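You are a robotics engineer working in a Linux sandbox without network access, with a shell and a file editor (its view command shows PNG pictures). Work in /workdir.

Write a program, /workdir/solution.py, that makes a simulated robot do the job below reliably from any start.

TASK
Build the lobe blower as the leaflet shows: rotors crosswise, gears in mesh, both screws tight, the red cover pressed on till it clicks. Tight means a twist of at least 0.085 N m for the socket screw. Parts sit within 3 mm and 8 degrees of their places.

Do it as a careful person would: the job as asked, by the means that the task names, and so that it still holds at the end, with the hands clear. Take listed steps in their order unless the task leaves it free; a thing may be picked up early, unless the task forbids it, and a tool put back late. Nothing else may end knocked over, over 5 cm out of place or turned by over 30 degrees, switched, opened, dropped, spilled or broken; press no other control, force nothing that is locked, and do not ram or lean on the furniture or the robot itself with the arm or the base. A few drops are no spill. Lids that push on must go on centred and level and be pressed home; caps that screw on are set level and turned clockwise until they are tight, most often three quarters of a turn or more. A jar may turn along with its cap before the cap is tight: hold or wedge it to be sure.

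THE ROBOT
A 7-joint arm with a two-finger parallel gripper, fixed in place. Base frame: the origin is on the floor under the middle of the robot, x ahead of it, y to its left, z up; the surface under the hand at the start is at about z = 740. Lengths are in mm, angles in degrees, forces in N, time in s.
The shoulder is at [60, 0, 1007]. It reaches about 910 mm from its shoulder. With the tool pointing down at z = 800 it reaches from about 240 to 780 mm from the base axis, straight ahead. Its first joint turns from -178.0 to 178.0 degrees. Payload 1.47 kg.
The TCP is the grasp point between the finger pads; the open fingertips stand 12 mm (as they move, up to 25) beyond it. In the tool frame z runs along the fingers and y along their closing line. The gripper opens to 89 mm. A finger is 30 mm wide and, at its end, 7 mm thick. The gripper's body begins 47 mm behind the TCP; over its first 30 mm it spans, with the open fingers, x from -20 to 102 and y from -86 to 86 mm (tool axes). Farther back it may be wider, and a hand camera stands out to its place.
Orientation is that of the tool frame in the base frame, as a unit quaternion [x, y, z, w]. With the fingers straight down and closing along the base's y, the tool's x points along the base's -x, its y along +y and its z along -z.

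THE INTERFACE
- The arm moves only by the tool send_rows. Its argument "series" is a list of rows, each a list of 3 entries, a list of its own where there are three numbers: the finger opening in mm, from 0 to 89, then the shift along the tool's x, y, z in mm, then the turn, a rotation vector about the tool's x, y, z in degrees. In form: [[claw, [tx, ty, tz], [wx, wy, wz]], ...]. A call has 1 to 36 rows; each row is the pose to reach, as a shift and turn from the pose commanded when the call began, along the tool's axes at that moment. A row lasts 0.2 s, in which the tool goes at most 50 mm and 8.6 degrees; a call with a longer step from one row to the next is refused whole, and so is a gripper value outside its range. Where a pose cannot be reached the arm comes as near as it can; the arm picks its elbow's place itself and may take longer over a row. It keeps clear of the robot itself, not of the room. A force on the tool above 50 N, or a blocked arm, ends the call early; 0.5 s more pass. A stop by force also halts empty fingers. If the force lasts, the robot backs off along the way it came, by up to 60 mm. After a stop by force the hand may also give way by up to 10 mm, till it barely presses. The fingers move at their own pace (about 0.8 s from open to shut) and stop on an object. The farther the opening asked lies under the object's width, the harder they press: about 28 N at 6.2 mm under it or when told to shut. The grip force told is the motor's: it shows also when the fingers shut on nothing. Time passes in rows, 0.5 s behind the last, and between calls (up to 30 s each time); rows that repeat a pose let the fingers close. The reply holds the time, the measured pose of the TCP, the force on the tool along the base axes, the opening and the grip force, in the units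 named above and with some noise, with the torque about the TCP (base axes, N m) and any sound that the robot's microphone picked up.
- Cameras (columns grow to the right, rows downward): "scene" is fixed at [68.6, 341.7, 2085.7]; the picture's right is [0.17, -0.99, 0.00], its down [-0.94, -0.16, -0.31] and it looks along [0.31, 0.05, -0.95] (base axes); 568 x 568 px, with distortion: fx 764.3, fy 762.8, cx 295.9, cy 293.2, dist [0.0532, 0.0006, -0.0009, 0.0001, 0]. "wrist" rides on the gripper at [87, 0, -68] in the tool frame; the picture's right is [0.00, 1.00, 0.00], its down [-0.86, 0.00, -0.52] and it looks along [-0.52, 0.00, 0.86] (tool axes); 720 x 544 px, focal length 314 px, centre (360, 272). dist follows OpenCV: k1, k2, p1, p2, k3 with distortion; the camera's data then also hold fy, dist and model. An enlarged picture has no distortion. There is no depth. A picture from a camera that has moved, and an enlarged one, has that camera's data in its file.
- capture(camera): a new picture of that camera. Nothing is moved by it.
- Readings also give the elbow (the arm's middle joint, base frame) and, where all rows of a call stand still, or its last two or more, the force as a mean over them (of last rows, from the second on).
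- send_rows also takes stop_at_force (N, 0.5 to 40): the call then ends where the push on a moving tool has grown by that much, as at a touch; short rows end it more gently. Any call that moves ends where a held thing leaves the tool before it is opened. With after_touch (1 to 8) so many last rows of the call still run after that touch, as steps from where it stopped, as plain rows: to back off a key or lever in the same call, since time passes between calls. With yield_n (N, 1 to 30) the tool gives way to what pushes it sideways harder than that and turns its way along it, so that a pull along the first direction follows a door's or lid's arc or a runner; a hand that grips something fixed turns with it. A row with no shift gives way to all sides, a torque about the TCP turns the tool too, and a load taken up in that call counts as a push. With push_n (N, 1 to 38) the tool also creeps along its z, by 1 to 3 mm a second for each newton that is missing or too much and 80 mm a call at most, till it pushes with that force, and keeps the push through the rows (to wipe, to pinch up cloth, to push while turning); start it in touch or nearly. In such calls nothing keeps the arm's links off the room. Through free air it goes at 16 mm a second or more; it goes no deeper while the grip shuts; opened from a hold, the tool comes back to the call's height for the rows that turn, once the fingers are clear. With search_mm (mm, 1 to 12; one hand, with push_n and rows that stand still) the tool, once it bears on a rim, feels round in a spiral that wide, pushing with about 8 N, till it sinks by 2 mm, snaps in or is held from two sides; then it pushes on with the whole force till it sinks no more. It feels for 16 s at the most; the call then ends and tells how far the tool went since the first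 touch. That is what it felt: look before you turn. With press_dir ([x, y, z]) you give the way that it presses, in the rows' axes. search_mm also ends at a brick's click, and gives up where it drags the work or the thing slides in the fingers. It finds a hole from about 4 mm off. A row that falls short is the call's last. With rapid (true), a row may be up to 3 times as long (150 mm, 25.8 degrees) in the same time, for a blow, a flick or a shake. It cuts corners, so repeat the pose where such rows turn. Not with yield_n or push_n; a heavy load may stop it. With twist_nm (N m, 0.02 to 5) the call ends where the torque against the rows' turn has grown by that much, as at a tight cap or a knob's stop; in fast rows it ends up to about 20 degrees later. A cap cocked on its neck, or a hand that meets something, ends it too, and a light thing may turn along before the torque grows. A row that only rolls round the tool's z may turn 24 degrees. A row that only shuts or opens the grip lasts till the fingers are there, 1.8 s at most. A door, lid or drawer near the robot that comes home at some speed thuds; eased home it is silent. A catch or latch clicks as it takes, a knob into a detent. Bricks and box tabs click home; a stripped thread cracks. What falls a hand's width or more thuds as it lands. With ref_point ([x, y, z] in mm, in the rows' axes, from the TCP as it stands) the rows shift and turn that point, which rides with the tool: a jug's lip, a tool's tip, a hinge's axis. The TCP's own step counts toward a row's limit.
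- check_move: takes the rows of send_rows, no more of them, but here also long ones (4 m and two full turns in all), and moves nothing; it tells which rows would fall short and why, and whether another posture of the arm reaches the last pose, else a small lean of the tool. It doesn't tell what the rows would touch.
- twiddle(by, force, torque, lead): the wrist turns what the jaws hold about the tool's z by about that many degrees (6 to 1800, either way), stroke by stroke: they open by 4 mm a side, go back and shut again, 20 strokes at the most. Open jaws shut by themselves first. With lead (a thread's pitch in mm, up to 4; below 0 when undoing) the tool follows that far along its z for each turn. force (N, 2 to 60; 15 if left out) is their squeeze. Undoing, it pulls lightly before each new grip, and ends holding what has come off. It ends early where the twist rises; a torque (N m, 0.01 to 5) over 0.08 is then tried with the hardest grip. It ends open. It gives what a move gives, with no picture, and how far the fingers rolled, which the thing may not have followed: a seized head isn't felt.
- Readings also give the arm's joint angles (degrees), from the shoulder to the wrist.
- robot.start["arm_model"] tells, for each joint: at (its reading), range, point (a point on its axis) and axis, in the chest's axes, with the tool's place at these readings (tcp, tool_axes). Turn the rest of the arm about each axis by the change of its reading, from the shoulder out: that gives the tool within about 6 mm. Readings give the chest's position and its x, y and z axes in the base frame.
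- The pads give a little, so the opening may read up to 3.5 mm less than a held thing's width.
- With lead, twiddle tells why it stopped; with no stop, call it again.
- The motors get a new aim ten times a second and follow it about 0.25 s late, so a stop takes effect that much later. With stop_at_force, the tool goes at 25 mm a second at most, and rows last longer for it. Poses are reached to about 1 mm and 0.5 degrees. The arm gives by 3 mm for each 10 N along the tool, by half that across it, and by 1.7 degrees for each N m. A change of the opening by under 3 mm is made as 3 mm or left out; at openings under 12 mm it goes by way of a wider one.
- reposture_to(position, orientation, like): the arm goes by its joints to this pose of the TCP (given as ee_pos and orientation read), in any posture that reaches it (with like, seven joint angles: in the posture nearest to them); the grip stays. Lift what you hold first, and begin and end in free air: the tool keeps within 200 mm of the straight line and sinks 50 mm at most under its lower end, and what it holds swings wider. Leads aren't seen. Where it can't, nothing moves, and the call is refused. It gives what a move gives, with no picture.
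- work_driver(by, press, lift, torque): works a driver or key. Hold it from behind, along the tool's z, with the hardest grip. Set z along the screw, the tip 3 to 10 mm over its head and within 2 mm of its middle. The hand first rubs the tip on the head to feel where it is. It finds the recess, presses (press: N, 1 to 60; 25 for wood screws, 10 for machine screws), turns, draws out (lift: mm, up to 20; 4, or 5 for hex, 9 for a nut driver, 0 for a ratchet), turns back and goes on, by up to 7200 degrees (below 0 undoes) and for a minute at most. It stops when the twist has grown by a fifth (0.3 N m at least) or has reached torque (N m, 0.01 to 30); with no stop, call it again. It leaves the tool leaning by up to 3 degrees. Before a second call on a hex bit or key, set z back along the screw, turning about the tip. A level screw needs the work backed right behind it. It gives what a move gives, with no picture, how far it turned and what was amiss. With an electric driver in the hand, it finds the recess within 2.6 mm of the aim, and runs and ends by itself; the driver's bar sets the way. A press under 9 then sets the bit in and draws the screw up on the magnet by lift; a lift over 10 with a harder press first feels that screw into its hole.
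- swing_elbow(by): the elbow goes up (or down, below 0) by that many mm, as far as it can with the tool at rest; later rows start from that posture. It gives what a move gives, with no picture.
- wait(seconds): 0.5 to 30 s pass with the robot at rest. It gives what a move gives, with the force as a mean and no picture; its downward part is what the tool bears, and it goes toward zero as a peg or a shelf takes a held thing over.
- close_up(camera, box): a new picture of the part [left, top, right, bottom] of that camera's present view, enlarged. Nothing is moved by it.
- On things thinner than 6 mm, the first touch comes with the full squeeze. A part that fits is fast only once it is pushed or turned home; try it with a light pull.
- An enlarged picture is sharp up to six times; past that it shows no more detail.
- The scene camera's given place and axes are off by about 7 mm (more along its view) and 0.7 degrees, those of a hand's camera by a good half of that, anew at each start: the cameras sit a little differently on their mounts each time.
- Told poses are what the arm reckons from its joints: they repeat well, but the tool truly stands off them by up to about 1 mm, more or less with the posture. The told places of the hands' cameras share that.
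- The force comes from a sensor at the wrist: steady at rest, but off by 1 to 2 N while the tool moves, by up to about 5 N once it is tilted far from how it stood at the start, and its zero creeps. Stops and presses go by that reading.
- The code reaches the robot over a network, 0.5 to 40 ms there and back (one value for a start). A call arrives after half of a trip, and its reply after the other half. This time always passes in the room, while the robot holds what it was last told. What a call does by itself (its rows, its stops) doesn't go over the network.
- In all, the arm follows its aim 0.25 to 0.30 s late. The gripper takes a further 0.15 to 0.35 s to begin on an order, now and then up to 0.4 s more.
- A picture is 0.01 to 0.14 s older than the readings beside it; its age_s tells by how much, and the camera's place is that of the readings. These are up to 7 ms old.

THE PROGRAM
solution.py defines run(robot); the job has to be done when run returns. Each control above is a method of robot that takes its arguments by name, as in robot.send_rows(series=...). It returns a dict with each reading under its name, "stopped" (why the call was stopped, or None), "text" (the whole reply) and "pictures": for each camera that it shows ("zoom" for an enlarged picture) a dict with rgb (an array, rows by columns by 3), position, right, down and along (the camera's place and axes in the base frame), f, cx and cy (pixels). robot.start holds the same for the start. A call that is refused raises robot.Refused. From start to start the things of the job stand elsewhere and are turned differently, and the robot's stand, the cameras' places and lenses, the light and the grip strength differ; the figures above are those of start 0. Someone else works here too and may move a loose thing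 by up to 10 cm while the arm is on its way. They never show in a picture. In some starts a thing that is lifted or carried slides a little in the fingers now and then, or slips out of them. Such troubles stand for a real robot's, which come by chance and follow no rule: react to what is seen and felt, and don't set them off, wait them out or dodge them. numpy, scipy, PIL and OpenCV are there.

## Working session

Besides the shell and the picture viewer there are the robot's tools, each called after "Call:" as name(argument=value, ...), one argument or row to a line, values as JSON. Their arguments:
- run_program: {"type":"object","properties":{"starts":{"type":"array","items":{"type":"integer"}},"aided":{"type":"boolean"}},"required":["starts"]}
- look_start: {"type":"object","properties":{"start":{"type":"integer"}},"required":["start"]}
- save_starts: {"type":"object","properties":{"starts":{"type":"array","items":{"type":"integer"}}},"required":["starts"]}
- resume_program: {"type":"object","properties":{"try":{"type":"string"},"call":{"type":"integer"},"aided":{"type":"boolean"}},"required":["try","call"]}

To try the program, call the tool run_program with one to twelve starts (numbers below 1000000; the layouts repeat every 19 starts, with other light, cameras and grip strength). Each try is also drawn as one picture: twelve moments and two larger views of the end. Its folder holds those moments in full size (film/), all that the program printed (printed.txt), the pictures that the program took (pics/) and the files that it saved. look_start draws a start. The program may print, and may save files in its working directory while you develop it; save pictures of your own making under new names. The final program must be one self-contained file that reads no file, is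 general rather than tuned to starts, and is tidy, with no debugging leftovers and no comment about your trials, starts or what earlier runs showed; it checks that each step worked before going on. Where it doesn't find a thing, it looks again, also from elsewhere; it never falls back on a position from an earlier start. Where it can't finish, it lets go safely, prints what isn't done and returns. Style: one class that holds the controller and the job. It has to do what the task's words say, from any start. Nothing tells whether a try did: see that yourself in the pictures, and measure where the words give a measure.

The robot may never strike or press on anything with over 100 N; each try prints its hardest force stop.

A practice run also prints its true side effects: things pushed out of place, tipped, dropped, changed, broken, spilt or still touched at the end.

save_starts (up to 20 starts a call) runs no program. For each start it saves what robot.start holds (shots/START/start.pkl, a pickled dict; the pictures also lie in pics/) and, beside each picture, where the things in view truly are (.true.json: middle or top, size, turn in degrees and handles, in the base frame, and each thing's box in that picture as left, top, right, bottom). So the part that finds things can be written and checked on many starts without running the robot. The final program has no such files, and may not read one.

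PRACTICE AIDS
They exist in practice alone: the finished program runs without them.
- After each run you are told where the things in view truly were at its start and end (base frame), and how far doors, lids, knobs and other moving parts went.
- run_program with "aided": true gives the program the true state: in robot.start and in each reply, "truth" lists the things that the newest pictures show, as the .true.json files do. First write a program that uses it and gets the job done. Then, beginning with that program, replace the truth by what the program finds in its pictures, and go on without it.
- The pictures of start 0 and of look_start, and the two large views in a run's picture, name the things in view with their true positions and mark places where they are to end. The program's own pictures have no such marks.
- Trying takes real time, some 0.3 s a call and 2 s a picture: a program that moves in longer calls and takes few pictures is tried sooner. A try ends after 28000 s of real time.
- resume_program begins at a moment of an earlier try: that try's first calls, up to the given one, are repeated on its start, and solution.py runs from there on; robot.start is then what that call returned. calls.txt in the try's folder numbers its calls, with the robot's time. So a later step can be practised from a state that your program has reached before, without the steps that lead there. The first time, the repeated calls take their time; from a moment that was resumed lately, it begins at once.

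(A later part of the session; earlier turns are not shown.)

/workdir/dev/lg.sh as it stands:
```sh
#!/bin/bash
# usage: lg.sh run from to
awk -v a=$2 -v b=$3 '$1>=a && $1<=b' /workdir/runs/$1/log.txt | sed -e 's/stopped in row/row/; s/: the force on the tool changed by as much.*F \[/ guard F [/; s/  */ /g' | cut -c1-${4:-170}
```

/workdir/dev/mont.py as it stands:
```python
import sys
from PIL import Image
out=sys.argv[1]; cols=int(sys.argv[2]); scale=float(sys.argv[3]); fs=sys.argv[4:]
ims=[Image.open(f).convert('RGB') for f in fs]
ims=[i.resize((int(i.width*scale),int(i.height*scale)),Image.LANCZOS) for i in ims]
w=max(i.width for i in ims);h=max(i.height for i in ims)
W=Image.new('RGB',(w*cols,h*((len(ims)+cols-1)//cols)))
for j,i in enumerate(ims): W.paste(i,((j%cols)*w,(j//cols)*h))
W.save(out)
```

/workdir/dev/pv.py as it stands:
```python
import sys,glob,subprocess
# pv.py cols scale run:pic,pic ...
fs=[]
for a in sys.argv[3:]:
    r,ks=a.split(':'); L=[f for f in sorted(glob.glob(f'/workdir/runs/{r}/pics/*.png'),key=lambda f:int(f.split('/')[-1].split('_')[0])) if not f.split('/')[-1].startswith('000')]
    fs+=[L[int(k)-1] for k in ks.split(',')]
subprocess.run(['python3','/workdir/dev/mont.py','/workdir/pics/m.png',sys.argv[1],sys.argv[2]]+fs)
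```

```bash
cd /workdir; for s in 021_start2 021_start7 022_start14 022_start7 022_start2 022_start1; do echo "== $s"; cat runs/$s/printed.txt | cut -c1-200; grep -B3 -A12 "RAISE read" runs/$s/log.txt | grep -v "PRINT\|back_off\|RAISE\|> install" | sed -e 's/  */ /g' | cut -c1-150 | head -${N:-16}; done | head -110
```

```text
== 021_start2
Trying again, as the dowel slipped out of the fingers.
Trying again, as the dowel is nowhere to be seen.
Trying again, as the dowel is nowhere to be seen.
Trying again, as the dowel is nowhere to be seen.
Giving up, as the dowel is nowhere to be seen. Not done: fit a dowel, fit a casing, fit a rotor, fit a rotor, fit a head plate, fit a screw, fit a screw, tighten a screw, tighten a screw, put the key 
 236 323.6 measure_grip True pic 32 [0.96] [ 0.5 0.2 -0. ] [-0.3 0.3 0. ] op 7.5 TRUE d=[ 0. -0.6 -0.4] dyaw=0.0 tilt=0/0.2 z=[105. 177.] 
 237 325.3 HEARD ['heard: thud']
 237 325.3 STOP send_rows stopped in row 6: the held thing left the tool; the commanded pose is now the measured one F [-0.8, -0.1, 0.1]
 240 328.6 > find dowel
 251 341.4 spot dowel False pic 36 [0.3] [363.62 433.53 745.26 134.8 0. ] TRUE d=[ -67.6 -120.5 -37.3] dyaw=0.0 tilt=90/0.0 z=[-2. 10.] 
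 254 343.9 spot dowel False pic 37 [0.33] [289.71 509.18 745.26 134.8 0. ] TRUE d=[ 6.3 -196.2 -37.3] dyaw=0.0 tilt=90/0.0 z=[-2. 10.] 
 274 369.1 spot dowel False pic 44 [0.36] [290.91 509.18 745.26 134.8 0. ] TRUE d=[ 5.1 -196.2 -37.3] dyaw=0.0 tilt=90/0.0 z=[-2. 10.] 
 277 371.3 spot dowel False pic 45 [0.1] [243.83 554.15 745.26 134.8 0. ] TRUE d=[ 52.2 -241.2 -37.3] dyaw=0.0 tilt=90/0.0 z=[-2. 10.] 
 296 399.6 spot dowel False pic 52 [0.29] [360.17 438.22 745.26 134.8 0. ] TRUE d=[ -64.2 -125.2 -37.3] dyaw=0.0 tilt=90/0.0 z=[-2. 10.] 
 299 401.9 spot dowel False pic 53 [0.21] [299. 499.79 745.26 134.8 0. ] TRUE d=[ -3. -186.8 -37.3] dyaw=0.0 tilt=90/0.0 z=[-2. 10.] 
== 021_start7
Trying again, as the rotor doesn't sit in its place.
Trying again, as the rotor doesn't sit in its place.
Trying again, as the rotor doesn't sit in its place.
Trying again, as the arm was stopped on its way.
Backing off again, as the head plate slipped out of the fingers.
Trying again, as the head plate doesn't go home.
Trying again, as there is no way to take the screw.
Trying again, as there is no way to take the screw.
Trying again, as there is no way to take the screw.
Trying again, as there is no way to take the screw.
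Giving up, as there is no way to take the screw. Not done: fit a screw, fit a screw, tighten a screw, tighten a screw, put the key back, fit a bearing, fit a bearing, fit a gear, fit a gear, fit a cov
 435 567.2 STOP send_rows stopped in row 9: the held thing left the tool; the commanded pose is now the measured one F [-0.6, -0.4, 0.2]
 438 570.1 > find head plate
 446 581.7 spot head plate True pic 68 [0.81] [400.32 356.34 740.32 54.83 0. ] TRUE d=[-0.3 -0.3 -0.3] dyaw=0.2 tilt=0/0.0 z=[ 0. 18.] 
 446 581.7 choose_grasp head plate (93, 87) lean 0 fits False r 493 
 448 583.4 spot head plate True pic 69 [0.89] [400.22 356.48 740.14 54.84 0. ] TRUE d=[-0.2 -0.5 -0.1] dyaw=0.2 tilt=0/0.0 z=[ 0. 18.] 
 455 596.0 measure_grip True pic 70 [0.79] [-0.3 0.1 -0.1] [ 0.1 -0.2 0.1] op 70.8 TRUE d=[ 0.2 -0. -0.6] dyaw=0.2 tilt=0/0.3 z=[105. 124.] 
 455 596.0 > park 
 456 596.0 measure_grip True pic 71 [0.81] [ 0. 0. -0.] [ 0. -0. 0.] op 70.8 TRUE d=[ 0.2 -0. -0.6] dyaw=0.3 tilt=0/0.3 z=[105. 123.] 
 467 613.6 press z -0.1 short 1.4 F [ 0.2 -1.4 6.2]/6 op 70.8 
 472 620.3 choose_grasp head plate (7, 74) lean 0 fits True r 365 
 475 624.4 spot head plate True pic 72 [0.98] [273.43 295.63 740.57 -30.19 0.01] TRUE d=[-0.4 -0.6 -0.6] dyaw=0.2 tilt=0/0.0 z=[ 0. 18.] 
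 484 638.9 measure_grip True pic 73 [0.77] [-0. 0.1 0.1] [0.1 0.3 0.1] op 58.0 TRUE d=[ 0.2 0.4 -0.1] dyaw=0.3 tilt=0/0.1 z=[107. 125.] 
== 022_start14
The blower is built.
 179 266.4 measure_grip True pic 27 [0.85] [ 0.2 0. -0. ] [0.2 0.4 0. ] op 7.6 TRUE d=[-0.9 0.1 -0.7] dyaw=0.0 tilt=0/0.3 z=[105. 177.] 
 180 268.3 HEARD ['heard: thud']
 180 268.3 STOP send_rows stopped in row 5: the held thing left the tool; the commanded pose is now the measured one F [-0.2, 0.5, 0.5]
 183 271.3 > find dowel
 191 282.9 spot dowel False pic 31 [0.09] [266.55 538.24 745.29 134.8 0. ] TRUE d=[ 37.4 -36.2 -0.3] dyaw=0.0 tilt=0/0.0 z=[ 5. 77.] 
 193 284.1 spot dowel False pic 32 [0.28] [322.77 486.38 745.29 134.8 0. ] TRUE d=[-18.8 15.6 -0.3] dyaw=0.0 tilt=0/0.0 z=[ 5. 77.] 
 195 287.0 spot dowel True pic 33 [0.75] [401.87 384.57 744.27 36.76 90.33] TRUE d=[ 1.6 0.3 -0.1] dyaw=0.0 tilt=90/90.3 z=[-1. 9.] 
 195 287.0 choose_grasp dowel (368, 16) lean 90.0 fits False r 515 
 197 289.5 spot dowel True pic 34 [0.69] [402.81 383.12 744.21 36.75 92.46] TRUE d=[0.7 1.7 1.3] dyaw=0.0 tilt=90/92.5 z=[-1. 9.] 
 208 305.4 measure_grip True pic 35 [0.71, 0.77] [-0.1 0.1 0.9] [-0. -1.4 -0.3] op 7.9 TRUE d=[-1.3 -0.4 0.9] dyaw=0.0 tilt=90/91.0 z=[102. 111.] 
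 208 305.4 > park 
 209 305.4 measure_grip True pic 36 [0.84] [-0.7 0. 1.5] [-0. -2.4 -0. ] op 7.9 TRUE d=[-1.7 1.1 1. ] dyaw=0.0 tilt=90/88.7 z=[102. 110.] 
== 022_start7
Giving up, as the gear couldn't be taken. Not done: fit a gear, fit a cover.
 220 315.5 choose_grasp dowel (292, 24) lean 0.0 fits True r 559 
 222 318.5 spot dowel True pic 30 [0.96] [303.93 501.97 745.09 134.8 0.12] TRUE d=[ 0. 0. -0.1] dyaw=0.0 tilt=0/0.1 z=[ 5. 77.] 
 230 330.2 STOP send_rows stopped in row 4: the held thing left the tool; the commanded pose is now the measured one F [-0.4, -0.2, -0.7]
 233 333.5 > find dowel
 243 345.2 spot dowel True pic 34 [0.96] [303.87 502.46 745.09 134.8 0.16] TRUE d=[ 0.1 -0.4 -0.1] dyaw=0.0 tilt=0/0.2 z=[ 5. 77.] 
 243 345.2 choose_grasp dowel (307, 24) lean 0.0 fits True r 559 
 246 349.3 spot dowel True pic 35 [0.94] [304.08 502.05 745.08 134.8 0.08] TRUE d=[-0.1 -0.1 -0.1] dyaw=0.0 tilt=0/0.1 z=[ 5. 77.] 
 256 362.1 measure_grip True pic 36 [0.91] [ 0.2 -0.2 0. ] [ 0.1 -0.1 0. ] op 8.0 TRUE d=[-0.3 0. -0.4] dyaw=0.0 tilt=0/0.2 z=[105. 177.] 
 259 365.7 spot base True pic 37 [1.0] [503.72 305.6 739.88 69.73 0.04] TRUE d=[ 0.3 0.4 -0.4] dyaw=0.3 tilt=0/0.0 z=[ 0. 25.] 
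 260 365.7 measure_grip True pic 38 [0.91] [-0. 0.1 0. ] [-0.2 0. -0. ] op 7.6 TRUE d=[-0. 0.4 -0.2] dyaw=0.0 tilt=0/0.2 z=[113. 185.] 
 272 382.8 press z 22.3 short 0.3 F [-0.2 -0.3 7.5]/6 op 7.6 
 283 395.7 press z 9.8 short 1.5 F [-1.5 -0.7 22.8]/22 op 7.6 
--
 406 551.9 spot head plate True pic 55 [1.0] [354.06 176.2 740.09 7.94 0. ] TRUE d=[-0.1 -0.2 -0.1] dyaw=0.1 tilt=0/0.0 z=[ 0. 18.] 
 413 564.8 measure_grip True pic 56 [0.68, 0.68] [ 0.2 0.1 -0. ] [-0.4 -0.3 0. ] op 58.0 TRUE d=[-0.3 0.2 0.2] dyaw=0.3 tilt=0/0.5 z=[106. 124.] 
 414 567.5 STOP send_rows stopped in row 8: the held thing left the tool; the commanded pose is now the measured one F [-0.2, -0.7, 0.3]
== 022_start2
Giving up, as the key is nowhere to be seen. Not done: tighten a screw, tighten a screw, put the key back, fit
 748 1076.5 choose_grasp key (7, 30) lean 0.0 fits True r 693 
 751 1078.9 spot key True pic 73 [0.9] [746.71 77.37 744.99 45.13 2.21] 
 757 1087.0 STOP send_rows stopped in row 6: the held thing left the tool; the commanded pose is now the measured one F [-0.4, 0.2, -0.1]
 760 1090.3 > tighten key
 760 1090.3 > find key
 770 1103.2 spot key False pic 77 [0.52] [741.73 80.11 745.18 46.29 0. ] 
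 786 1125.9 spot key True pic 83 [0.56] [740.28 82.1 744.86 50.24 1.58] 
 786 1125.9 choose_grasp key (6, 30) lean 7.0 fits True r 685 
 788 1128.5 spot key True pic 84 [0.89] [743.55 83.32 744.77 45.45 2.78] 
 788 1128.5 choose_grasp key (22, 30) lean 0.0 fits True r 689 
 791 1136.6 spot key True pic 85 [0.85] [741.43 79.35 744.57 45.56 0.23] 
 791 1136.6 choose_grasp key (23, 30) lean 7.0 fits True r 686 
 794 1138.8 spot key True pic 86 [0.88] [743.21 77.92 744.57 45.52 1.28] 
 805 1152.2 STOP send_rows stopped in row 5: the held thing left the tool; the commanded pose is now the measured one F [-0.7, 0.0, -0.2]
 808 1155.3 > tighten key
 808 1155.3 > find key
== 022_start1
Giving up, as the casing is nowhere to be seen. Not done: fit a casing, fit a rotor, fit a rotor, fit a head p
 268 387.8 measure_grip True pic 38 [0.83] [-0.3 -0.5 0.2] [-0.3 -0.3 -0.3] op 27.6 TRUE d=[0. 0.6 0.2] dyaw=-0.1 tilt=1/1.6 z=[101. 142.] 
 269 391.2 HEARD ['heard: thud']
 269 391.2 STOP send_rows stopped in row 10: the held thing left the tool; the commanded pose is now the measured one F [-0.2, 0.5, -0.2]
 272 394.5 > find casing
 284 408.7 spot casing False pic 42 [0.25] [ 67.79 766.82 739.76 25.9 0. ] TRUE d=[ 9.2 -7.8 10.7] dyaw=0.1 tilt=90/0.0 z=[ 0. 58.] 
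 303 434.4 spot casing False pic 49 [0.28] [ 74.88 770.24 739.76 25.7 0. ] TRUE d=[ 2.1 -11.2 10.7] dyaw=0.3 tilt=90/0.0 z=[ 0. 58.] 
 323 465.5 spot casing False pic 56 [0.25] [ 71.45 769.9 739.76 27.13 0. ] TRUE d=[ 5.6 -10.9 10.7] dyaw=-1.1 tilt=90/0.0 z=[ 0. 58.] 
 326 468.7 > find casing
```

```bash
cd /workdir; dev/lg.sh 022_start7 1020 1175 140 | head -40; dev/lg.sh 022_start8 5313 5350 120; dev/lg.sh 022_start12 4860 4900 120 | grep -v turn_key
```

```text
 1023 1418.9 spot gear True pic 97 [0.96] [ 660.6 -153.8 740.22 132.09 0. ] TRUE d=[-0.6 -0.2 -0.7] dyaw=-0.1 tilt=0/0.0 z=[ 0. 17.] 
 1023 1418.9 choose_grasp gear (277, 36) lean 0.0 fits True r 620 
 1026 1422.3 spot gear True pic 98 [0.94] [ 660.5 -153.97 740.32 132.09 0. ] TRUE d=[-0.5 -0. -0.8] dyaw=-0.1 tilt=0/0.0 z=[ 0. 17.] 
 1033 1435.8 STOP send_rows row 5: the held thing left the tool; the commanded pose is now the measured one F [-0.7, -0.5, -0.2]
 1033 1435.8 RAISE read RuntimeError('the gear slipped out of the fingers')
 1033 1435.8 PRINT Trying again, as the gear slipped out of the fingers.
 1033 1435.8 > back_off 
 1036 1439.3 > install gear
 1036 1439.3 > find gear
 1047 1453.3 spot gear True pic 102 [0.56] [ 670.54 -177.5 740.25 51.39 0. ] TRUE d=[ 0.5 2.5 -0.8] dyaw=59.6 tilt=180/0.0 z=[ 0. 17.] 
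 1047 1453.3 choose_grasp gear (97, 36) lean 0.0 fits True r 636 
 1049 1457.3 spot gear False pic 103 [0.44] [ 670.54 -177.5 740.25 51.39 0. ] TRUE d=[ 0.5 2.5 -0.8] dyaw=59.6 tilt=180/0.0 z=[ 0. 17.] 
 1049 1457.3 > find gear
 1051 1461.1 spot gear False pic 104 [0.49] [ 670.54 -177.5 740.25 51.39 0. ] TRUE d=[ 0.5 2.5 -0.8] dyaw=59.6 tilt=180/0.0 z=[ 0. 17.] 
 1053 1464.2 spot gear False pic 105 [0.5] [ 670.54 -177.5 740.25 51.39 0. ] TRUE d=[ 0.5 2.5 -0.8] dyaw=59.6 tilt=180/0.0 z=[ 0. 17.] 
 1063 1480.5 spot gear True pic 109 [0.56] [ 670.48 -177.34 740.25 -148.47 0. ] TRUE d=[ 0.5 2.3 -0.7] dyaw=79.5 tilt=180/0.0 z=[ 0. 17.] 
 1063 1480.5 choose_grasp gear (97, 36) lean 0.0 fits True r 636 
 1066 1487.4 spot gear False pic 110 [0.46] [ 670.48 -177.34 740.25 -148.47 0. ] TRUE d=[ 0.5 2.3 -0.7] dyaw=79.5 tilt=180/0.0 z=[ 0. 17.] 
 1066 1487.4 > find gear
 1068 1490.2 spot gear False pic 111 [0.51] [ 670.48 -177.34 740.25 -148.47 0. ] TRUE d=[ 0.5 2.3 -0.7] dyaw=79.5 tilt=180/0.0 z=[ 0. 17.] 
 1071 1495.5 spot gear False pic 112 [0.49] [ 670.48 -177.34 740.25 -148.47 0. ] TRUE d=[ 0.5 2.3 -0.7] dyaw=79.5 tilt=180/0.0 z=[ 0. 17.] 
 1081 1508.5 spot gear True pic 116 [0.55] [ 670.49 -177.35 740.25 31.4 0. ] TRUE d=[ 0.5 2.4 -0.7] dyaw=79.6 tilt=180/0.0 z=[ 0. 17.] 
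 1081 1508.5 choose_grasp gear (97, 36) lean 0.0 fits True r 636 
 1084 1513.2 spot gear False pic 117 [0.49] [ 670.49 -177.35 740.25 31.4 0. ] TRUE d=[ 0.5 2.4 -0.7] dyaw=79.6 tilt=180/0.0 z=[ 0. 17.] 
 1084 1513.2 > find gear
 1086 1516.2 spot gear True pic 118 [0.58] [ 670.35 -177.15 740.39 -168.6 0. ] TRUE d=[ 0.7 2.2 -0.9] dyaw=-80.4 tilt=180/0.0 z=[ 0. 17.] 
 1086 1516.2 choose_grasp gear (97, 36) lean 0.0 fits True r 636 
 1089 1523.6 spot gear False pic 119 [0.41] [ 670.35 -177.15 740.39 -168.6 0. ] TRUE d=[ 0.7 2.2 -0.9] dyaw=-80.4 tilt=180/0.0 z=[ 0. 17.] 
 1089 1523.6 > find gear
 1092 1527.1 spot gear False pic 120 [0.5] [ 670.35 -177.15 740.39 -168.6 0. ] TRUE d=[ 0.7 2.2 -0.9] dyaw=-80.4 tilt=180/0.0 z=[ 0. 17.] 
 1095 1532.5 spot gear False pic 121 [0.42] [ 670.35 -177.15 740.39 -168.6 0. ] TRUE d=[ 0.7 2.2 -0.9] dyaw=-80.4 tilt=180/0.0 z=[ 0. 17.] 
 1106 1546.4 spot gear True pic 125 [0.56] [ 670.51 -177.4 740.24 31.64 0. ] TRUE d=[ 0.5 2.4 -0.7] dyaw=79.4 tilt=180/0.0 z=[ 0. 17.] 
 1106 1546.4 choose_grasp gear (97, 36) lean 0.0 fits True r 636 
 1109 1551.0 spot gear False pic 126 [0.44] [ 670.51 -177.4 740.24 31.64 0. ] TRUE d=[ 0.5 2.4 -0.7] dyaw=79.4 tilt=180/0.0 z=[ 0. 17.] 
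 1109 1551.0 > find gear
 1111 1554.1 spot gear True pic 127 [0.65] [ 670.5 -177.03 740.4 -148.57 0. ] TRUE d=[ 0.5 2. -0.9] dyaw=79.6 tilt=180/0.0 z=[ 0. 17.] 
 1111 1554.1 choose_grasp gear (97, 36) lean 0.0 fits True r 636 
 1114 1560.8 spot gear False pic 128 [0.48] [ 670.5 -177.03 740.4 -148.57 0. ] TRUE d=[ 0.5 2. -0.9] dyaw=79.6 tilt=180/0.0 z=[ 0. 17.] 
 1114 1560.8 > find gear
 1117 1564.4 spot gear False pic 129 [0.49] [ 670.5 -177.03 740.4 -148.57 0. ] TRUE d=[ 0.5 2. -0.9] dyaw=79.6 tilt=180/0.0 z=[ 0. 17.] 
 5313 7070.9 HEARD ['heard: thud']
 5313 7070.9 STOP send_rows row 10: the held thing left the tool; the commanded pose is now the measured one F [1.0, 1.5
 5313 7070.9 RAISE read RuntimeError('the key slipped out of the fingers')
 5313 7070.9 PRINT Trying again, as the key slipped out of the fingers.
 5313 7070.9 > back_off 
 5316 7074.1 > tighten key
 5316 7074.1 > find key
 5328 7089.9 spot key False pic 95 [0.55] [246.43 180.51 742.81 145.49 87.6 ] 
 5331 7092.7 spot key False pic 96 [0.21] [367.75 356.15 742.81 -34.41 87.6 ] 
 5350 7120.2 spot key True pic 103 [0.62] [250.9 183.61 742.89 145.93 92.03] 
 5350 7120.2 RAISE choose_grasp RuntimeError('there is no way to take the key')
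 5350 7120.2 PRINT Giving up, as there is no way to take the key. Not done: tighten a screw, tighten a screw, put the ke
 5350 7120.2 > withdraw 
 5350 7120.2 > back_off 
 4870 6682.8 STOP send_rows row 3: the held thing left the tool; the commanded pose is now the measured one F [0.6, 0.8,
 4870 6682.8 RAISE read RuntimeError('the key slipped out of the fingers')
 4870 6682.8 PRINT Trying again, as the key slipped out of the fingers.
 4870 6682.8 > back_off 
 4873 6686.1 > tighten key
 4873 6686.1 > find key
 4885 6700.7 spot key False pic 81 [0.22] [ 468.15 339.77 742.62 -176.37 87.6 ] 
 4887 6703.0 spot key False pic 82 [0.26] [454.55 552.39 742.62 3.75 87.6 ] 
```

```bash
cd /workdir; python3 dev/pv.py 3 0.6 022_start7:102,103 022_start8:103 022_start12:81 022_start1:42,38
```

```text
(no output)
```

View /workdir/pics/m.png

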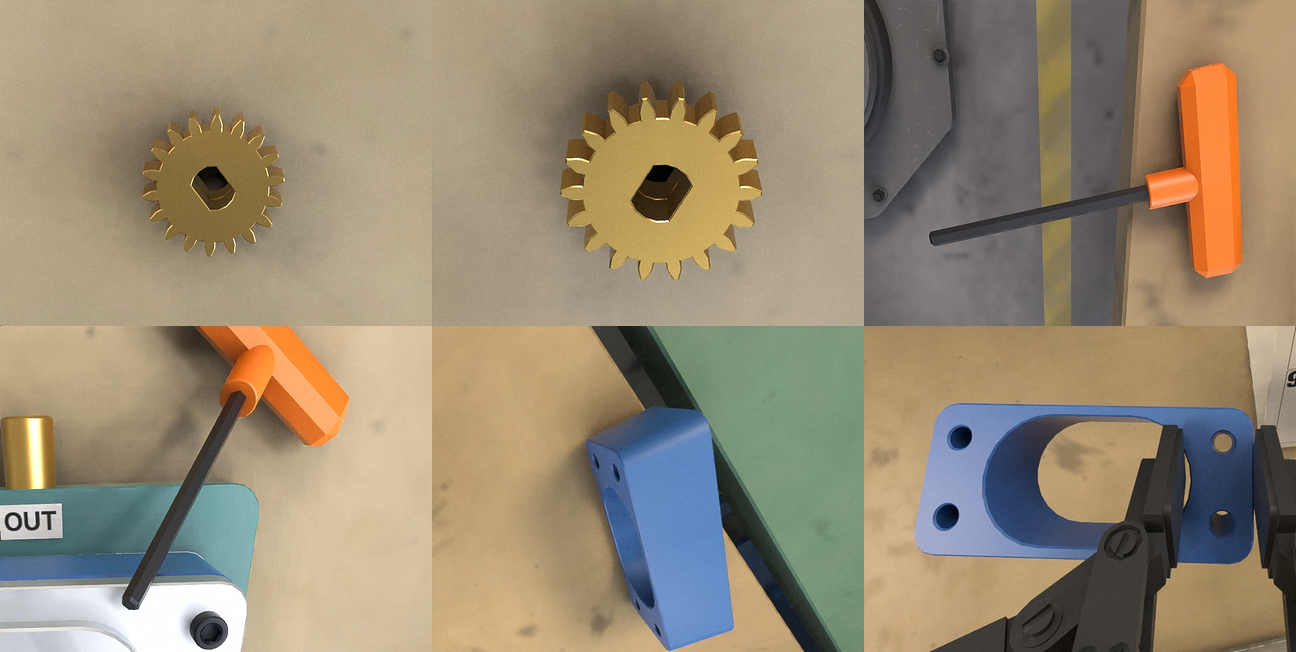

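```bash
cd /workdir; dev/lg.sh 022_start13 1186 1250 110 | tail -42; echo; dev/lg.sh 022_start14 208 345 150 | grep -v "spot base"; grep -h "spot .* False" runs/022_start{4,3,13,12,8,0}/log.txt | sed -e 's/  */ /g' | cut -c1-150 | head
```

```text
 1186 1676.2 turn_key -3 z 71.0 F [-0.4 -2.5 -0.7] M 120 
 1187 1677.8 turn_key -3 z 71.4 F [-0.3 -2.7 -0.4] M 130 
 1188 1679.1 turn_key -3 z 71.2 F [-0.4 -2.4 -0.6] M 120 
 1189 1680.4 turn_key -3 z 70.6 F [-0.3 -2.5 -0.7] M 130 
 1190 1681.8 turn_key -3 z 71.1 F [-0.3 -2.6 -0.3] M 140 
 1191 1683.1 turn_key -3 z 71.2 F [-0.3 -2.6 -0.4] M 140 
 1192 1684.5 turn_key -3 z 70.9 F [-0.2 -2.5 -0.4] M 150 
 1193 1685.8 turn_key -3 z 70.7 F [-0.4 -2.4 -0.5] M 140 
 1194 1687.2 turn_key -3 z 71.1 F [-0.4 -2.3 -0.3] M 130 
 1195 1688.5 turn_key -3 z 71.0 F [-0.8 -2.6 -0.3] M 160 
 1196 1689.8 turn_key -3 z 71.0 F [-0.3 -2.7 -0.7] M 170 
 1197 1691.2 turn_key 4 z 71.7 F [-0.4 -2.4 -0.6] M 140 
 1200 1695.2 > tighten key
 1202 1698.5 spot base True pic 114 [1.0] [622.16 320.66 740.32 -35.81 0.02] TRUE d=[ 0.8 -1.7 -0.8] dyaw=-0.2
 1203 1698.5 measure_grip True pic 115 [0.74, 0.67] [ 0.1 -0. 0. ] [-0. 0. -0.] op 13.9 TRUE d=[-0.3 -5. 2. ] 
 1224 1722.1 press z 71.6 short -0.4 F [0. 0.4 0. ]/4 op 13.9 
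 1225 1723.5 turn_key -3 z 71.4 F [-0.3 -2.4 -0.8] M 10 
 1226 1724.8 turn_key -3 z 71.3 F [-0.2 -2.4 -1. ] M 30 
 1227 1726.2 turn_key -3 z 71.4 F [-0.7 -2.4 -0.7] M 10 
 1228 1727.5 turn_key -3 z 71.5 F [-0.4 -2.3 -0.8] M 20 
 1229 1728.9 turn_key -3 z 71.4 F [-0.5 -2. -0.8] M 20 
 1230 1730.2 turn_key -3 z 71.0 F [-0.6 -2.1 -0.9] M 30 
 1231 1731.5 turn_key -3 z 71.6 F [-0.8 -2.6 -0.8] M 40 
 1232 1733.0 turn_key -3 z 70.8 F [-0.8 -2.3 -0.7] M 40 
 1233 1734.4 turn_key -3 z 71.3 F [-0.6 -2.2 -1. ] M 50 
 1234 1735.7 turn_key -3 z 71.6 F [-0.8 -2.3 -0.8] M 50 
 1235 1737.1 turn_key -3 z 71.4 F [-0.5 -2.4 -0.8] M 80 
 1236 1738.4 turn_key -3 z 71.7 F [-0.6 -2. -0.8] M 60 
 1237 1739.8 turn_key -3 z 71.2 F [-0.9 -2.5 -0.7] M 70 
 1238 1741.1 turn_key -3 z 70.9 F [-0.7 -2.3 -0.9] M 80 
 1239 1742.5 turn_key -3 z 71.4 F [-0.3 -2.2 -0.7] M 90 
 1240 1743.8 turn_key -3 z 70.8 F [-0.3 -2.6 -0.5] M 120 
 1241 1745.2 turn_key -3 z 71.4 F [-0.6 -2.4 -0.7] M 100 
 1242 1746.5 turn_key -3 z 70.8 F [-0.4 -2.4 -0.6] M 120 
 1243 1747.8 turn_key -3 z 70.6 F [-0.7 -2.4 -0.6] M 110 
 1244 1749.2 turn_key -3 z 71.2 F [-0.4 -2.3 -0.8] M 110 
 1245 1750.6 turn_key -3 z 71.1 F [-0.5 -2.4 -0.5] M 120 
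 1246 1752.0 turn_key -3 z 71.3 F [-0.5 -2.4 -0.4] M 130 
 1247 1753.3 turn_key -3 z 70.9 F [-0.5 -2.2 -0.6] M 120 
 1248 1754.7 turn_key -3 z 71.3 F [-0.4 -2.2 -0.5] M 130 
 1249 1756.0 turn_key -3 z 71.2 F [-0.2 -2.5 -0.8] M 150 
 1250 1757.4 turn_key 4 z 71.2 F [-0.5 -2.1 -0.6] M 120 

 208 305.4 measure_grip True pic 35 [0.71, 0.77] [-0.1 0.1 0.9] [-0. -1.4 -0.3] op 7.9 TRUE d=[-1.3 -0.4 0.9] dyaw=0.0 tilt=90/91.0 z=[102. 111.] 
 208 305.4 > park 
 209 305.4 measure_grip True pic 36 [0.84] [-0.7 0. 1.5] [-0. -2.4 -0. ] op 7.9 TRUE d=[-1.7 1.1 1. ] dyaw=0.0 tilt=90/88.7 z=[102. 110.] 
 222 324.2 press z 2.6 short 0.2 F [-0.9 -1. 5.1]/4 op 7.9 
 227 330.6 choose_grasp dowel (377, 24) lean 75.0 fits False r 367 
 230 337.4 spot dowel True pic 37 [0.77] [151.9 358.48 744.27 69.48 89.89] TRUE d=[-0.6 -0.9 -0.3] dyaw=0.0 tilt=90/89.9 z=[-2. 10.] 
 230 337.4 choose_grasp dowel (377, 24) lean 75.0 fits False r 370 
 233 339.8 spot dowel True pic 38 [0.76] [152.13 358.41 744.22 69.47 89.86] TRUE d=[-0.8 -0.8 -0.3] dyaw=0.0 tilt=90/89.9 z=[-2. 10.] 
 241 352.6 measure_grip True pic 39 [0.77] [-0.3 0. 0.2] [-0. 0.3 0.1] op 7.6 TRUE d=[-0.5 -0.2 -0.7] dyaw=0.0 tilt=90/89.9 z=[103. 115.] 
 241 352.6 > park 
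 242 352.6 measure_grip True pic 40 [0.79] [-0. 0.1 -0. ] [-0. -0. -0.1] op 7.6 TRUE d=[-0.5 -0.2 -0.7] dyaw=0.0 tilt=90/89.9 z=[103. 115.] 
 251 370.0 press z 13.2 short -0.3 F [ 0.1 -0.4 0.1]/6 op 7.6 
 255 374.6 press z 5.3 short 1.8 F [0.2 0.5 5.4]/4 op 7.6 
 260 380.8 choose_grasp dowel (217, 24) lean 0.0 fits True r 547 
 263 385.5 spot dowel True pic 41 [0.92] [ 332.65 474.09 745.27 -120.2 0.18] TRUE d=[-0.7 0. -0.3] dyaw=0.0 tilt=0/0.2 z=[ 5. 77.] 
 271 396.0 measure_grip True pic 42 [0.84] [0.3 0.1 0. ] [ 0.1 -0.2 -0. ] op 7.6 TRUE d=[-1.2 -0.6 0. ] dyaw=0.0 tilt=0/0.3 z=[105. 177.] 
 275 399.7 measure_grip True pic 44 [0.86] [-0. -0. 0.] [ 0.1 -0. 0. ] op 7.6 TRUE d=[-0.1 0.6 0.2] dyaw=0.0 tilt=1/0.4 z=[113. 186.] 
 289 417.7 press z 22.4 short 0.4 F [0.8 0. 7. ]/6 op 7.6 
 297 426.7 press z 15.5 short 6.8 F [ 0.2 0.1 22.4]/22 op 7.6 
 303 433.2 standing dowel 1.1 pic 45 [0.75, 0.83] TRUE d=[-0.9 -0.3 4.5] dyaw=0.0 tilt=1/0.0 z=[15. 87.] 
 303 433.2 > install dowel
 303 433.2 choose_grasp dowel (292, 24) lean 0.0 fits True r 561 
 306 437.5 spot dowel True pic 46 [0.99] [304.7 502.53 745.3 134.8 0.23] TRUE d=[-0.7 -0.4 -0.3] dyaw=0.0 tilt=0/0.2 z=[ 5. 77.] 
 318 452.0 measure_grip True pic 47 [0.89] [-0.1 0.1 0. ] [0.3 0.1 0. ] op 7.6 TRUE d=[0. 0.2 0.1] dyaw=0.0 tilt=0/0.6 z=[106. 178.] 
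 322 455.9 measure_grip True pic 49 [0.98] [-0.1 -0.1 0. ] [ 0.1 -0. -0. ] op 7.6 TRUE d=[-0.2 0.5 0.5] dyaw=0.0 tilt=0/0.3 z=[114. 186.] 
 335 472.2 press z 22.2 short 0.2 F [-1.4 -0.9 5.1]/6 op 7.6 
 372 506.6 spot rotor False pic 49 [0.01] [405.56 311.15 739.73 87. 0. ] TRUE d=[-56.6 -31.1 -34.2] dyaw=-19.0 tilt=90/0.0 z=[ 0. 23.] 
 374 508.9 spot rotor False pic 50 [0.08] [405.56 311.15 739.73 87. 0. ] TRUE d=[-56.6 -31.1 -34.2] dyaw=-19.0 tilt=90/0.0 z=[ 0. 23.] 
 376 511.1 spot rotor False pic 51 [0.12] [405.56 311.15 739.73 87. 0. ] TRUE d=[-56.6 -31.1 -34.2] dyaw=-19.0 tilt=90/0.0 z=[ 0. 23.] 
 384 522.6 spot rotor False pic 55 [0.35] [366.87 288.55 739.73 44.87 0. ] TRUE d=[-17.9 -8.6 -34.2] dyaw=23.1 tilt=90/0.0 z=[ 0. 23.] 
 386 524.4 spot rotor False pic 56 [0.01] [247.66 224.41 739.73 89.74 0. ] TRUE d=[101.3 55.6 -34.2] dyaw=-21.7 tilt=90/0.0 z=[ 0. 23.] 
 311 432.4 spot casing False pic 42 [0.02] [376.99 325.17 740.07 78.12 0. ] TRUE d=[-37. -40.2 -0.6] dyaw=0.9 tilt=0/0.0 z=[ 0. 37.] 
 313 433.9 spot casing False pic 43 [0.02] [376.99 325.17 740.07 78.12 0. ] TRUE d=[-37. -40.2 -0.6] dyaw=0.9 tilt=0/0.0 z=[ 0. 37.] 
 315 437.4 spot casing False pic 44 [0.02] [376.99 325.17 740.07 78.12 0. ] TRUE d=[-37. -40.2 -0.6] dyaw=0.9 tilt=0/0.0 z=[ 0. 37.] 
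 508 672.4 spot rotor False pic 58 [0.34] [ 442.72 344.6 740.16 -138. 0. ] TRUE d=[ -3.7 3.4 -34.7] dyaw=-77.0 tilt=90/0.0 z=[ 0. 23.] 
 510 674.2 spot rotor False pic 59 [0.39] [ 442.72 344.6 740.16 -138. 0. ] TRUE d=[ -3.7 3.4 -34.7] dyaw=-77.0 tilt=90/0.0 z=[ 0. 23.] 
```

```bash
cd /workdir; grep -h -A9 "press_home dowel" runs/02[12]_*/log.txt | sed -e 's/  */ /g' | cut -c1-150 | head -40; echo; grep -h "standing dowel" -B1 runs/02[12]_*/log.txt | sed -e 's/  */ /g; s/dyaw=0.0//' | grep -v '^--' | paste - - | cut -c1-190; grep -h "STOP" runs/022_*/log.txt | grep -v "changed by as much\|torque grew\|left the tool" | sed -e 's/  */ /g' | cut -c1-170 | head
```

```text
 296 429.7 > press_home dowel
 320 457.7 press z 82.2 short -0.3 F [-0.5 1. 21.8]/44 op 0.0 
 324 462.5 press z 81.0 short 1.5 F [-0.3 1.4 28.9]/28 op 0.0 
 329 467.7 standing dowel -1.0 pic 41 [0.95, 0.9] TRUE d=[-0.5 0.5 -0.8] dyaw=0.0 tilt=1/0.0 z=[10. 82.] 
 329 467.7 > install casing
 329 467.7 choose_grasp casing (25, 66) lean 21.0 fits True r 432 
 332 472.2 spot casing True pic 42 [0.98] [271.71 376.66 739.96 133.75 0. ] TRUE d=[ 0.3 0.3 -0.5] dyaw=0.3 tilt=0/0.0 z=[ 0. 37.] 
 340 485.8 measure_grip True pic 43 [0.76] [-0.5 0.2 -0.1] [ 0. 0. -0.1] op 58.1 TRUE d=[ 0.1 0.1 -0. ] dyaw=0.3 tilt=0/0.2 z=[105. 142.] 
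 343 489.3 spot base True pic 44 [0.91] [444.87 296.83 740.61 133.54 0.03] TRUE d=[ 0.1 0.2 -1.1] dyaw=0.5 tilt=0/0.0 z=[ 0. 25.] 
 344 489.3 measure_grip True pic 45 [0.87] [ 0. 0.2 -0. ] [-0.1 -0. -0. ] op 58.1 TRUE d=[ 0.1 0.6 -0.5] dyaw=0.1 tilt=0/0.1 z=[113. 150.] 
--
 265 378.9 > press_home dowel
 284 401.7 press z 82.2 short -0.3 F [ 0.4 -1.5 24.8]/44 op 0.0 
 287 405.3 press z 81.2 short 1.7 F [-1.1 -2. 32.5]/31 op 0.0 
 292 410.4 standing dowel 0.2 pic 38 [0.93, 0.93] TRUE d=[-0.2 -0.2 -0.3] dyaw=0.0 tilt=0/0.0 z=[10. 82.] 
 292 410.4 > install casing
 292 410.4 choose_grasp casing (25, 66) lean 21.0 fits True r 716 
 294 413.7 spot casing True pic 39 [0.99] [465.14 589.57 739.59 138.52 0.01] TRUE d=[-0.1 0.4 -0.1] dyaw=-0.5 tilt=0/0.0 z=[ 0. 37.] 
 301 428.0 measure_grip True pic 40 [0.87] [-0.2 -0.3 -0.2] [-0. -0.1 0. ] op 58.0 TRUE d=[ 0.1 -0.5 0.6] dyaw=-0.5 tilt=0/0.0 z=[104. 141.] 
 304 432.1 spot base True pic 41 [0.94] [ 461. 328.96 740.61 -138.6 0.03] TRUE d=[ 0. 0. -1.1] dyaw=-0.4 tilt=0/0.0 z=[ 0. 25.] 
 305 432.1 measure_grip True pic 42 [0.96] [ 0.2 0. -0.1] [-0. 0.2 0.1] op 58.0 TRUE d=[-0. 0.2 0.4] dyaw=0.5 tilt=0/0.1 z=[112. 149.] 
--
 228 329.7 > press_home dowel
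 251 356.3 press z 82.7 short 0.2 F [ 0.4 -0.3 23.4]/44 op 0.0 
 256 362.1 press z 81.6 short 2.1 F [-1.8 -1. 32.7]/29 op 0.0 
 261 367.2 standing dowel 0.7 pic 33 [0.95, 0.7] TRUE d=[-0.2 -1.9 -0.4] dyaw=0.0 tilt=1/0.0 z=[10. 82.] 
 261 367.2 > install dowel
 261 367.2 choose_grasp dowel (292, 24) lean 0.0 fits True r 642 
 264 370.9 spot dowel True pic 34 [0.96] [409.21 538.49 745.16 134.8 0.3 ] TRUE d=[ 0.8 -1.3 -0.2] dyaw=0.0 tilt=0/0.3 z=[ 5. 77.] 
 273 382.5 measure_grip True pic 35 [0.97] [-0.4 -0.2 -0. ] [-0. -0.3 0. ] op 7.5 TRUE d=[ 1.2 -0.5 0.2] dyaw=0.0 tilt=0/0.1 z=[105. 177.] 
 275 385.1 spot base True pic 36 [1.0] [652.25 335.63 740.18 -36.06 0.02] TRUE d=[ 0.8 -1.6 -0.7] dyaw=0.1 tilt=0/0.0 z=[ 0. 25.] 
 276 385.1 measure_grip True pic 37 [1.0] [-0. -0. 0.] [ 0. -0.1 0. ] op 7.5 TRUE d=[-0.1 -1.1 -0.6] dyaw=0.0 tilt=0/0.2 z=[112. 184.] 
--
 207 309.7 > press_home dowel
 230 336.8 press z 81.4 short -1.1 F [ 0.5 -1.2 24.7]/44 op 0.0 
 233 340.3 press z 81.1 short 1.6 F [ 0. -1. 30.9]/31 op 0.0 
 238 345.4 standing dowel 1.2 pic 33 [0.94, 0.84] TRUE d=[-0.7 -0.5 -0.3] dyaw=0.0 tilt=2/0.0 z=[10. 82.] 
 238 345.4 > install dowel
 238 345.4 choose_grasp dowel (277, 24) lean 0.0 fits True r 585 
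 240 348.5 spot dowel True pic 34 [0.95] [410.76 466.64 745.07 134.8 0.32] TRUE d=[-0.6 0.5 -0.1] dyaw=0.0 tilt=0/0.3 z=[ 5. 77.] 

 216 300.6 press z 9.6 short 1.2 F [-1.2 -0.6 23.6]/22 op 7.5 	 222 307.1 standing dowel -0.3 pic 29 [0.95, 0.93] TRUE d=[-0.5 -0.7 -0.1]  tilt=0/0.0 z=[10. 82.] 
 223 307.1 standing dowel -0.2 pic 30 [0.95, 0.97] TRUE d=[-0.5 -0.7 -0.1]  tilt=0/0.0 z=[10. 82.] 	 197 294.4 press z 9.5 short 0.6 F [ 0. 0.2 22.1]/22 op 7.6 
 203 301.0 standing dowel -1.4 pic 30 [0.55, 0.86] TRUE d=[-0.3 -0.8 -0.8]  tilt=1/0.0 z=[10. 82.] 	 204 301.0 standing dowel -1.3 pic 31 [0.58, 0.9] TRUE d=[-0.3 -0.8 -0.8]  tilt=1/0.0 z=[1
 233 339.9 press z 19.8 short 10.9 F [-0.5 -0.4 23.9]/22 op 7.6 	 239 346.5 standing dowel -1.5 pic 36 [0.81, 0.81] TRUE d=[4.8 2.3 8.2]  tilt=10/0.0 z=[19. 91.] 
 240 346.5 standing dowel -1.6 pic 37 [0.83, 0.83] TRUE d=[4.8 2.3 8.2]  tilt=10/0.0 z=[19. 91.] 	 227 318.3 press z 9.8 short 1.3 F [-0.3 -1.3 24. ]/22 op 7.6 
 233 324.8 standing dowel -0.7 pic 29 [0.97, 0.97] TRUE d=[-0.1 -0.5 -0.4]  tilt=1/0.0 z=[10. 82.] 	 234 324.8 standing dowel -0.8 pic 30 [0.98, 0.98] TRUE d=[-0.1 -0.5 -0.4]  tilt=1/0.0 z=[
 274 374.9 press z 9.4 short 0.9 F [ 1. 0.1 22.3]/22 op 8.0 	 280 381.6 standing dowel 0.2 pic 35 [0.93, 0.93] TRUE d=[ 0.2 0.5 -0.4]  tilt=1/0.1 z=[10. 82.] 
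 281 381.6 standing dowel -0.0 pic 36 [0.95, 0.95] TRUE d=[ 0.2 0.5 -0.4]  tilt=1/0.1 z=[10. 82.] 	 246 369.7 press z 9.7 short 1.1 F [-1.6 -1.7 22.4]/22 op 7.7 
 252 376.1 standing dowel -0.4 pic 33 [0.96, 0.96] TRUE d=[-0.4 -0.1 -0.6]  tilt=0/0.0 z=[10. 82.] 	 286 420.7 press z 15.6 short 6.9 F [-0.8 -0.4 22.4]/22 op 7.7 
 292 427.3 standing dowel 5.3 pic 38 [0.93, 0.73] TRUE d=[-0.9 0.4 5.2]  tilt=0/0.0 z=[16. 88.] 	 295 429.7 spot base True pic 39 [0.99] [445.28 296.78 740.75 133.7 0.03] TRUE d=[-0.3 0.2 -1
 296 429.7 standing dowel 5.3 pic 40 [0.84, 0.7] TRUE d=[-0.5 0.5 5.2]  tilt=0/0.0 z=[16. 88.] 	 324 462.5 press z 81.0 short 1.5 F [-0.3 1.4 28.9]/28 op 0.0 
 329 467.7 standing dowel -1.0 pic 41 [0.95, 0.9] TRUE d=[-0.5 0.5 -0.8]  tilt=1/0.0 z=[10. 82.] 	 207 308.6 press z 9.1 short 0.6 F [-1.3 -0.8 23.8]/22 op 7.6 
 213 315.3 standing dowel -0.6 pic 30 [0.97, 0.97] TRUE d=[-0.2 -0.2 0.3]  tilt=0/0.0 z=[10. 82.] 	 251 363.5 press z 9.8 short 1.2 F [-1.4 -1.2 23.7]/22 op 7.6 
 257 370.0 standing dowel -0.7 pic 35 [0.97, 0.97] TRUE d=[ 0.2 -0.1 0.2]  tilt=1/0.0 z=[10. 82.] 	 217 323.7 press z 9.7 short 1.0 F [-1.4 -1.7 24.4]/22 op 7.5 
 223 330.4 standing dowel -0.1 pic 30 [0.87, 0.92] TRUE d=[ 0.3 -0.4 -0.2]  tilt=1/0.0 z=[10. 82.] 	 255 370.4 press z 17.1 short 8.4 F [-1.1 -0.7 22.8]/22 op 7.5 
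 261 376.9 standing dowel 6.7 pic 35 [0.99, 0.8] TRUE d=[-0.3 -0.2 6.8]  tilt=1/0.0 z=[17. 89.] 	 264 378.9 spot base True pic 36 [1.0] [ 460.91 328.86 740.3 -138.73 0.02] TRUE d=[ 0.1 0.1 -
 265 378.9 standing dowel 2.8 pic 37 [0.91, 0.93] TRUE d=[-0.2 -0.2 6.7]  tilt=1/0.0 z=[17. 89.] 	 287 405.3 press z 81.2 short 1.7 F [-1.1 -2. 32.5]/31 op 0.0 
 292 410.4 standing dowel 0.2 pic 38 [0.93, 0.93] TRUE d=[-0.2 -0.2 -0.3]  tilt=0/0.0 z=[10. 82.] 	 219 321.7 press z 16.9 short 8.2 F [-0.2 -0.4 23.3]/22 op 7.5 
 225 328.3 standing dowel 6.9 pic 30 [0.93, 0.79] TRUE d=[ 1. -1. 6.6]  tilt=0/0.0 z=[17. 89.] 	 227 329.7 spot base True pic 31 [1.0] [652.22 335.59 740.38 -36.08 0.01] TRUE d=[ 0.8 -1.6 -0
 228 329.7 standing dowel 7.2 pic 32 [0.89, 0.79] TRUE d=[ 0.8 -0.9 6.6]  tilt=0/0.0 z=[17. 89.] 	 256 362.1 press z 81.6 short 2.1 F [-1.8 -1. 32.7]/29 op 0.0 
 261 367.2 standing dowel 0.7 pic 33 [0.95, 0.7] TRUE d=[-0.2 -1.9 -0.4]  tilt=1/0.0 z=[10. 82.] 	 298 413.5 press z 9.7 short 1.2 F [-1.3 -0.4 23. ]/22 op 7.5 
 304 420.1 standing dowel -0.1 pic 38 [0.93, 0.93] TRUE d=[-0.3 -1.3 -0.2]  tilt=0/0.0 z=[10. 82.] 	 297 426.7 press z 15.5 short 6.8 F [ 0.2 0.1 22.4]/22 op 7.6 
 303 433.2 standing dowel 1.1 pic 45 [0.75, 0.83] TRUE d=[-0.9 -0.3 4.5]  tilt=1/0.0 z=[15. 87.] 	 346 484.8 press z 9.5 short 0.9 F [-1.7 -1.1 23.8]/22 op 7.6 
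 352 491.1 standing dowel -0.7 pic 50 [0.95, 0.95] TRUE d=[-0.7 -0.3 -0.4]  tilt=1/0.0 z=[10. 82.] 	 221 310.7 press z 9.9 short 1.4 F [ 0.3 -0.5 23.5]/22 op 7.5 
 227 317.3 standing dowel 0.2 pic 29 [0.93, 0.93] TRUE d=[-0.1 0.1 -0.1]  tilt=1/0.0 z=[10. 82.] 	 263 361.4 press z 9.7 short 1.2 F [-1. -0.9 23.4]/22 op 7.5 
 269 367.9 standing dowel -0.4 pic 34 [0.96, 0.96] TRUE d=[-0.1 -0.5 -0.2]  tilt=0/0.0 z=[10. 82.] 	 198 301.6 press z 17.1 short 8.6 F [-1.2 -0.3 22.9]/22 op 7.5 
 204 308.2 standing dowel 6.5 pic 30 [0.97, 0.72] TRUE d=[ 0.3 -0.8 6.9]  tilt=0/0.0 z=[17. 89.] 	 206 309.7 spot base True pic 31 [1.0] [503.81 224.07 740.29 133.82 0.01] TRUE d=[ 0.2 -0.1 
 207 309.7 standing dowel 7.3 pic 32 [0.98, 0.73] TRUE d=[ 0.3 -0.5 6.7]  tilt=0/0.0 z=[17. 89.] 	 233 340.3 press z 81.1 short 1.6 F [ 0. -1. 30.9]/31 op 0.0 
 238 345.4 standing dowel 1.2 pic 33 [0.94, 0.84] TRUE d=[-0.7 -0.5 -0.3]  tilt=2/0.0 z=[10. 82.] 	 269 386.5 press z 13.4 short 4.8 F [-0.9 0.2 22.1]/22 op 8.1 
 275 393.2 standing dowel 5.8 pic 38 [0.96, 0.73] TRUE d=[ 0.9 -0. 6.8]  tilt=1/0.0 z=[16. 89.] 	 277 394.5 spot base True pic 39 [1.0] [503.9 224.41 739.94 133.82 0.02] TRUE d=[ 0.1 -0.4 -0
 278 394.5 standing dowel 4.6 pic 40 [0.89, 0.83] TRUE d=[ 1. -0. 7.1]  tilt=1/0.0 z=[16. 89.] 	 304 424.9 press z 81.1 short 1.6 F [-0.8 -1.8 30.2]/28 op 0.0 
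 309 430.0 standing dowel -0.0 pic 41 [0.88, 0.87] TRUE d=[-0. -1. 0.1]  tilt=2/0.0 z=[10. 82.] 	 217 317.6 press z 9.7 short 1.3 F [ 0.2 0.1 23.1]/22 op 7.6 
 223 323.8 standing dowel -0.1 pic 31 [0.99, 0.99] TRUE d=[-0. 0.4 0.4]  tilt=0/0.0 z=[10. 82.] 	 258 367.7 press z 7.3 short -1.1 F [-0.3 -0.6 22.4]/22 op 8.1 
 264 374.0 standing dowel -0.0 pic 36 [0.95, 0.95] TRUE d=[-0.2 -0.3 0.4]  tilt=0/0.0 z=[10. 82.] 	 214 309.0 press z 9.6 short 1.2 F [-0.9 0.1 23.5]/22 op 7.6 
 220 315.5 standing dowel 0.0 pic 29 [0.92, 0.92] TRUE d=[-0.3 -0. 0.1]  tilt=1/0.0 z=[10. 82.] 	 283 395.7 press z 9.8 short 1.5 F [-1.5 -0.7 22.8]/22 op 7.6 
 289 402.4 standing dowel 0.9 pic 39 [0.8, 0.82] TRUE d=[-0.2 -0.1 0.1]  tilt=0/0.0 z=[10. 82.] 	 215 345.3 press z 17.4 short 8.7 F [-0.1 -0.6 22.4]/22 op 7.5 
 221 351.6 standing dowel 7.0 pic 35 [0.99, 0.75] TRUE d=[ 0.1 -0. 6.5]  tilt=0/0.0 z=[17. 89.] 	 223 352.7 spot base True pic 36 [1.0] [436.58 336.13 740.5 41.9 0.01] TRUE d=[ 0.4 -0.1 -1. 
 224 352.7 standing dowel 7.4 pic 37 [0.98, 0.8] TRUE d=[-0.1 0.1 6.5]  tilt=0/0.0 z=[17. 89.] 	 251 383.5 press z 80.9 short 1.4 F [-1. -0.5 30.9]/30 op 0.0 
 256 388.5 standing dowel -0.2 pic 38 [0.92, 0.92] TRUE d=[-0.1 0.1 -0.5]  tilt=0/0.0 z=[10. 82.] 	 291 432.9 press z 9.6 short 0.9 F [ 0.8 -0.2 22.7]/22 op 7.5 
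 297 439.4 standing dowel -0.2 pic 43 [0.95, 0.95] TRUE d=[ 0.1 -0.2 -0.4]  tilt=0/0.0 z=[10. 82.] 	
 77 135.2 STOP send_rows stopped in row 2: the force on the tool passed its limit at 50 N (the readings are from after the stop); the c F [1.8, 0.3, -0.4]
 77 131.0 STOP send_rows stopped in row 2: the force on the tool passed its limit at 50 N (the readings are from after the stop); the c F [0.5, 0.6, 0.1]
 134 218.8 STOP send_rows stopped in row 3: the force on the tool passed its limit at 50 N (the readings are from after the stop); the c F [0.9, -0.2, 0.2]
```

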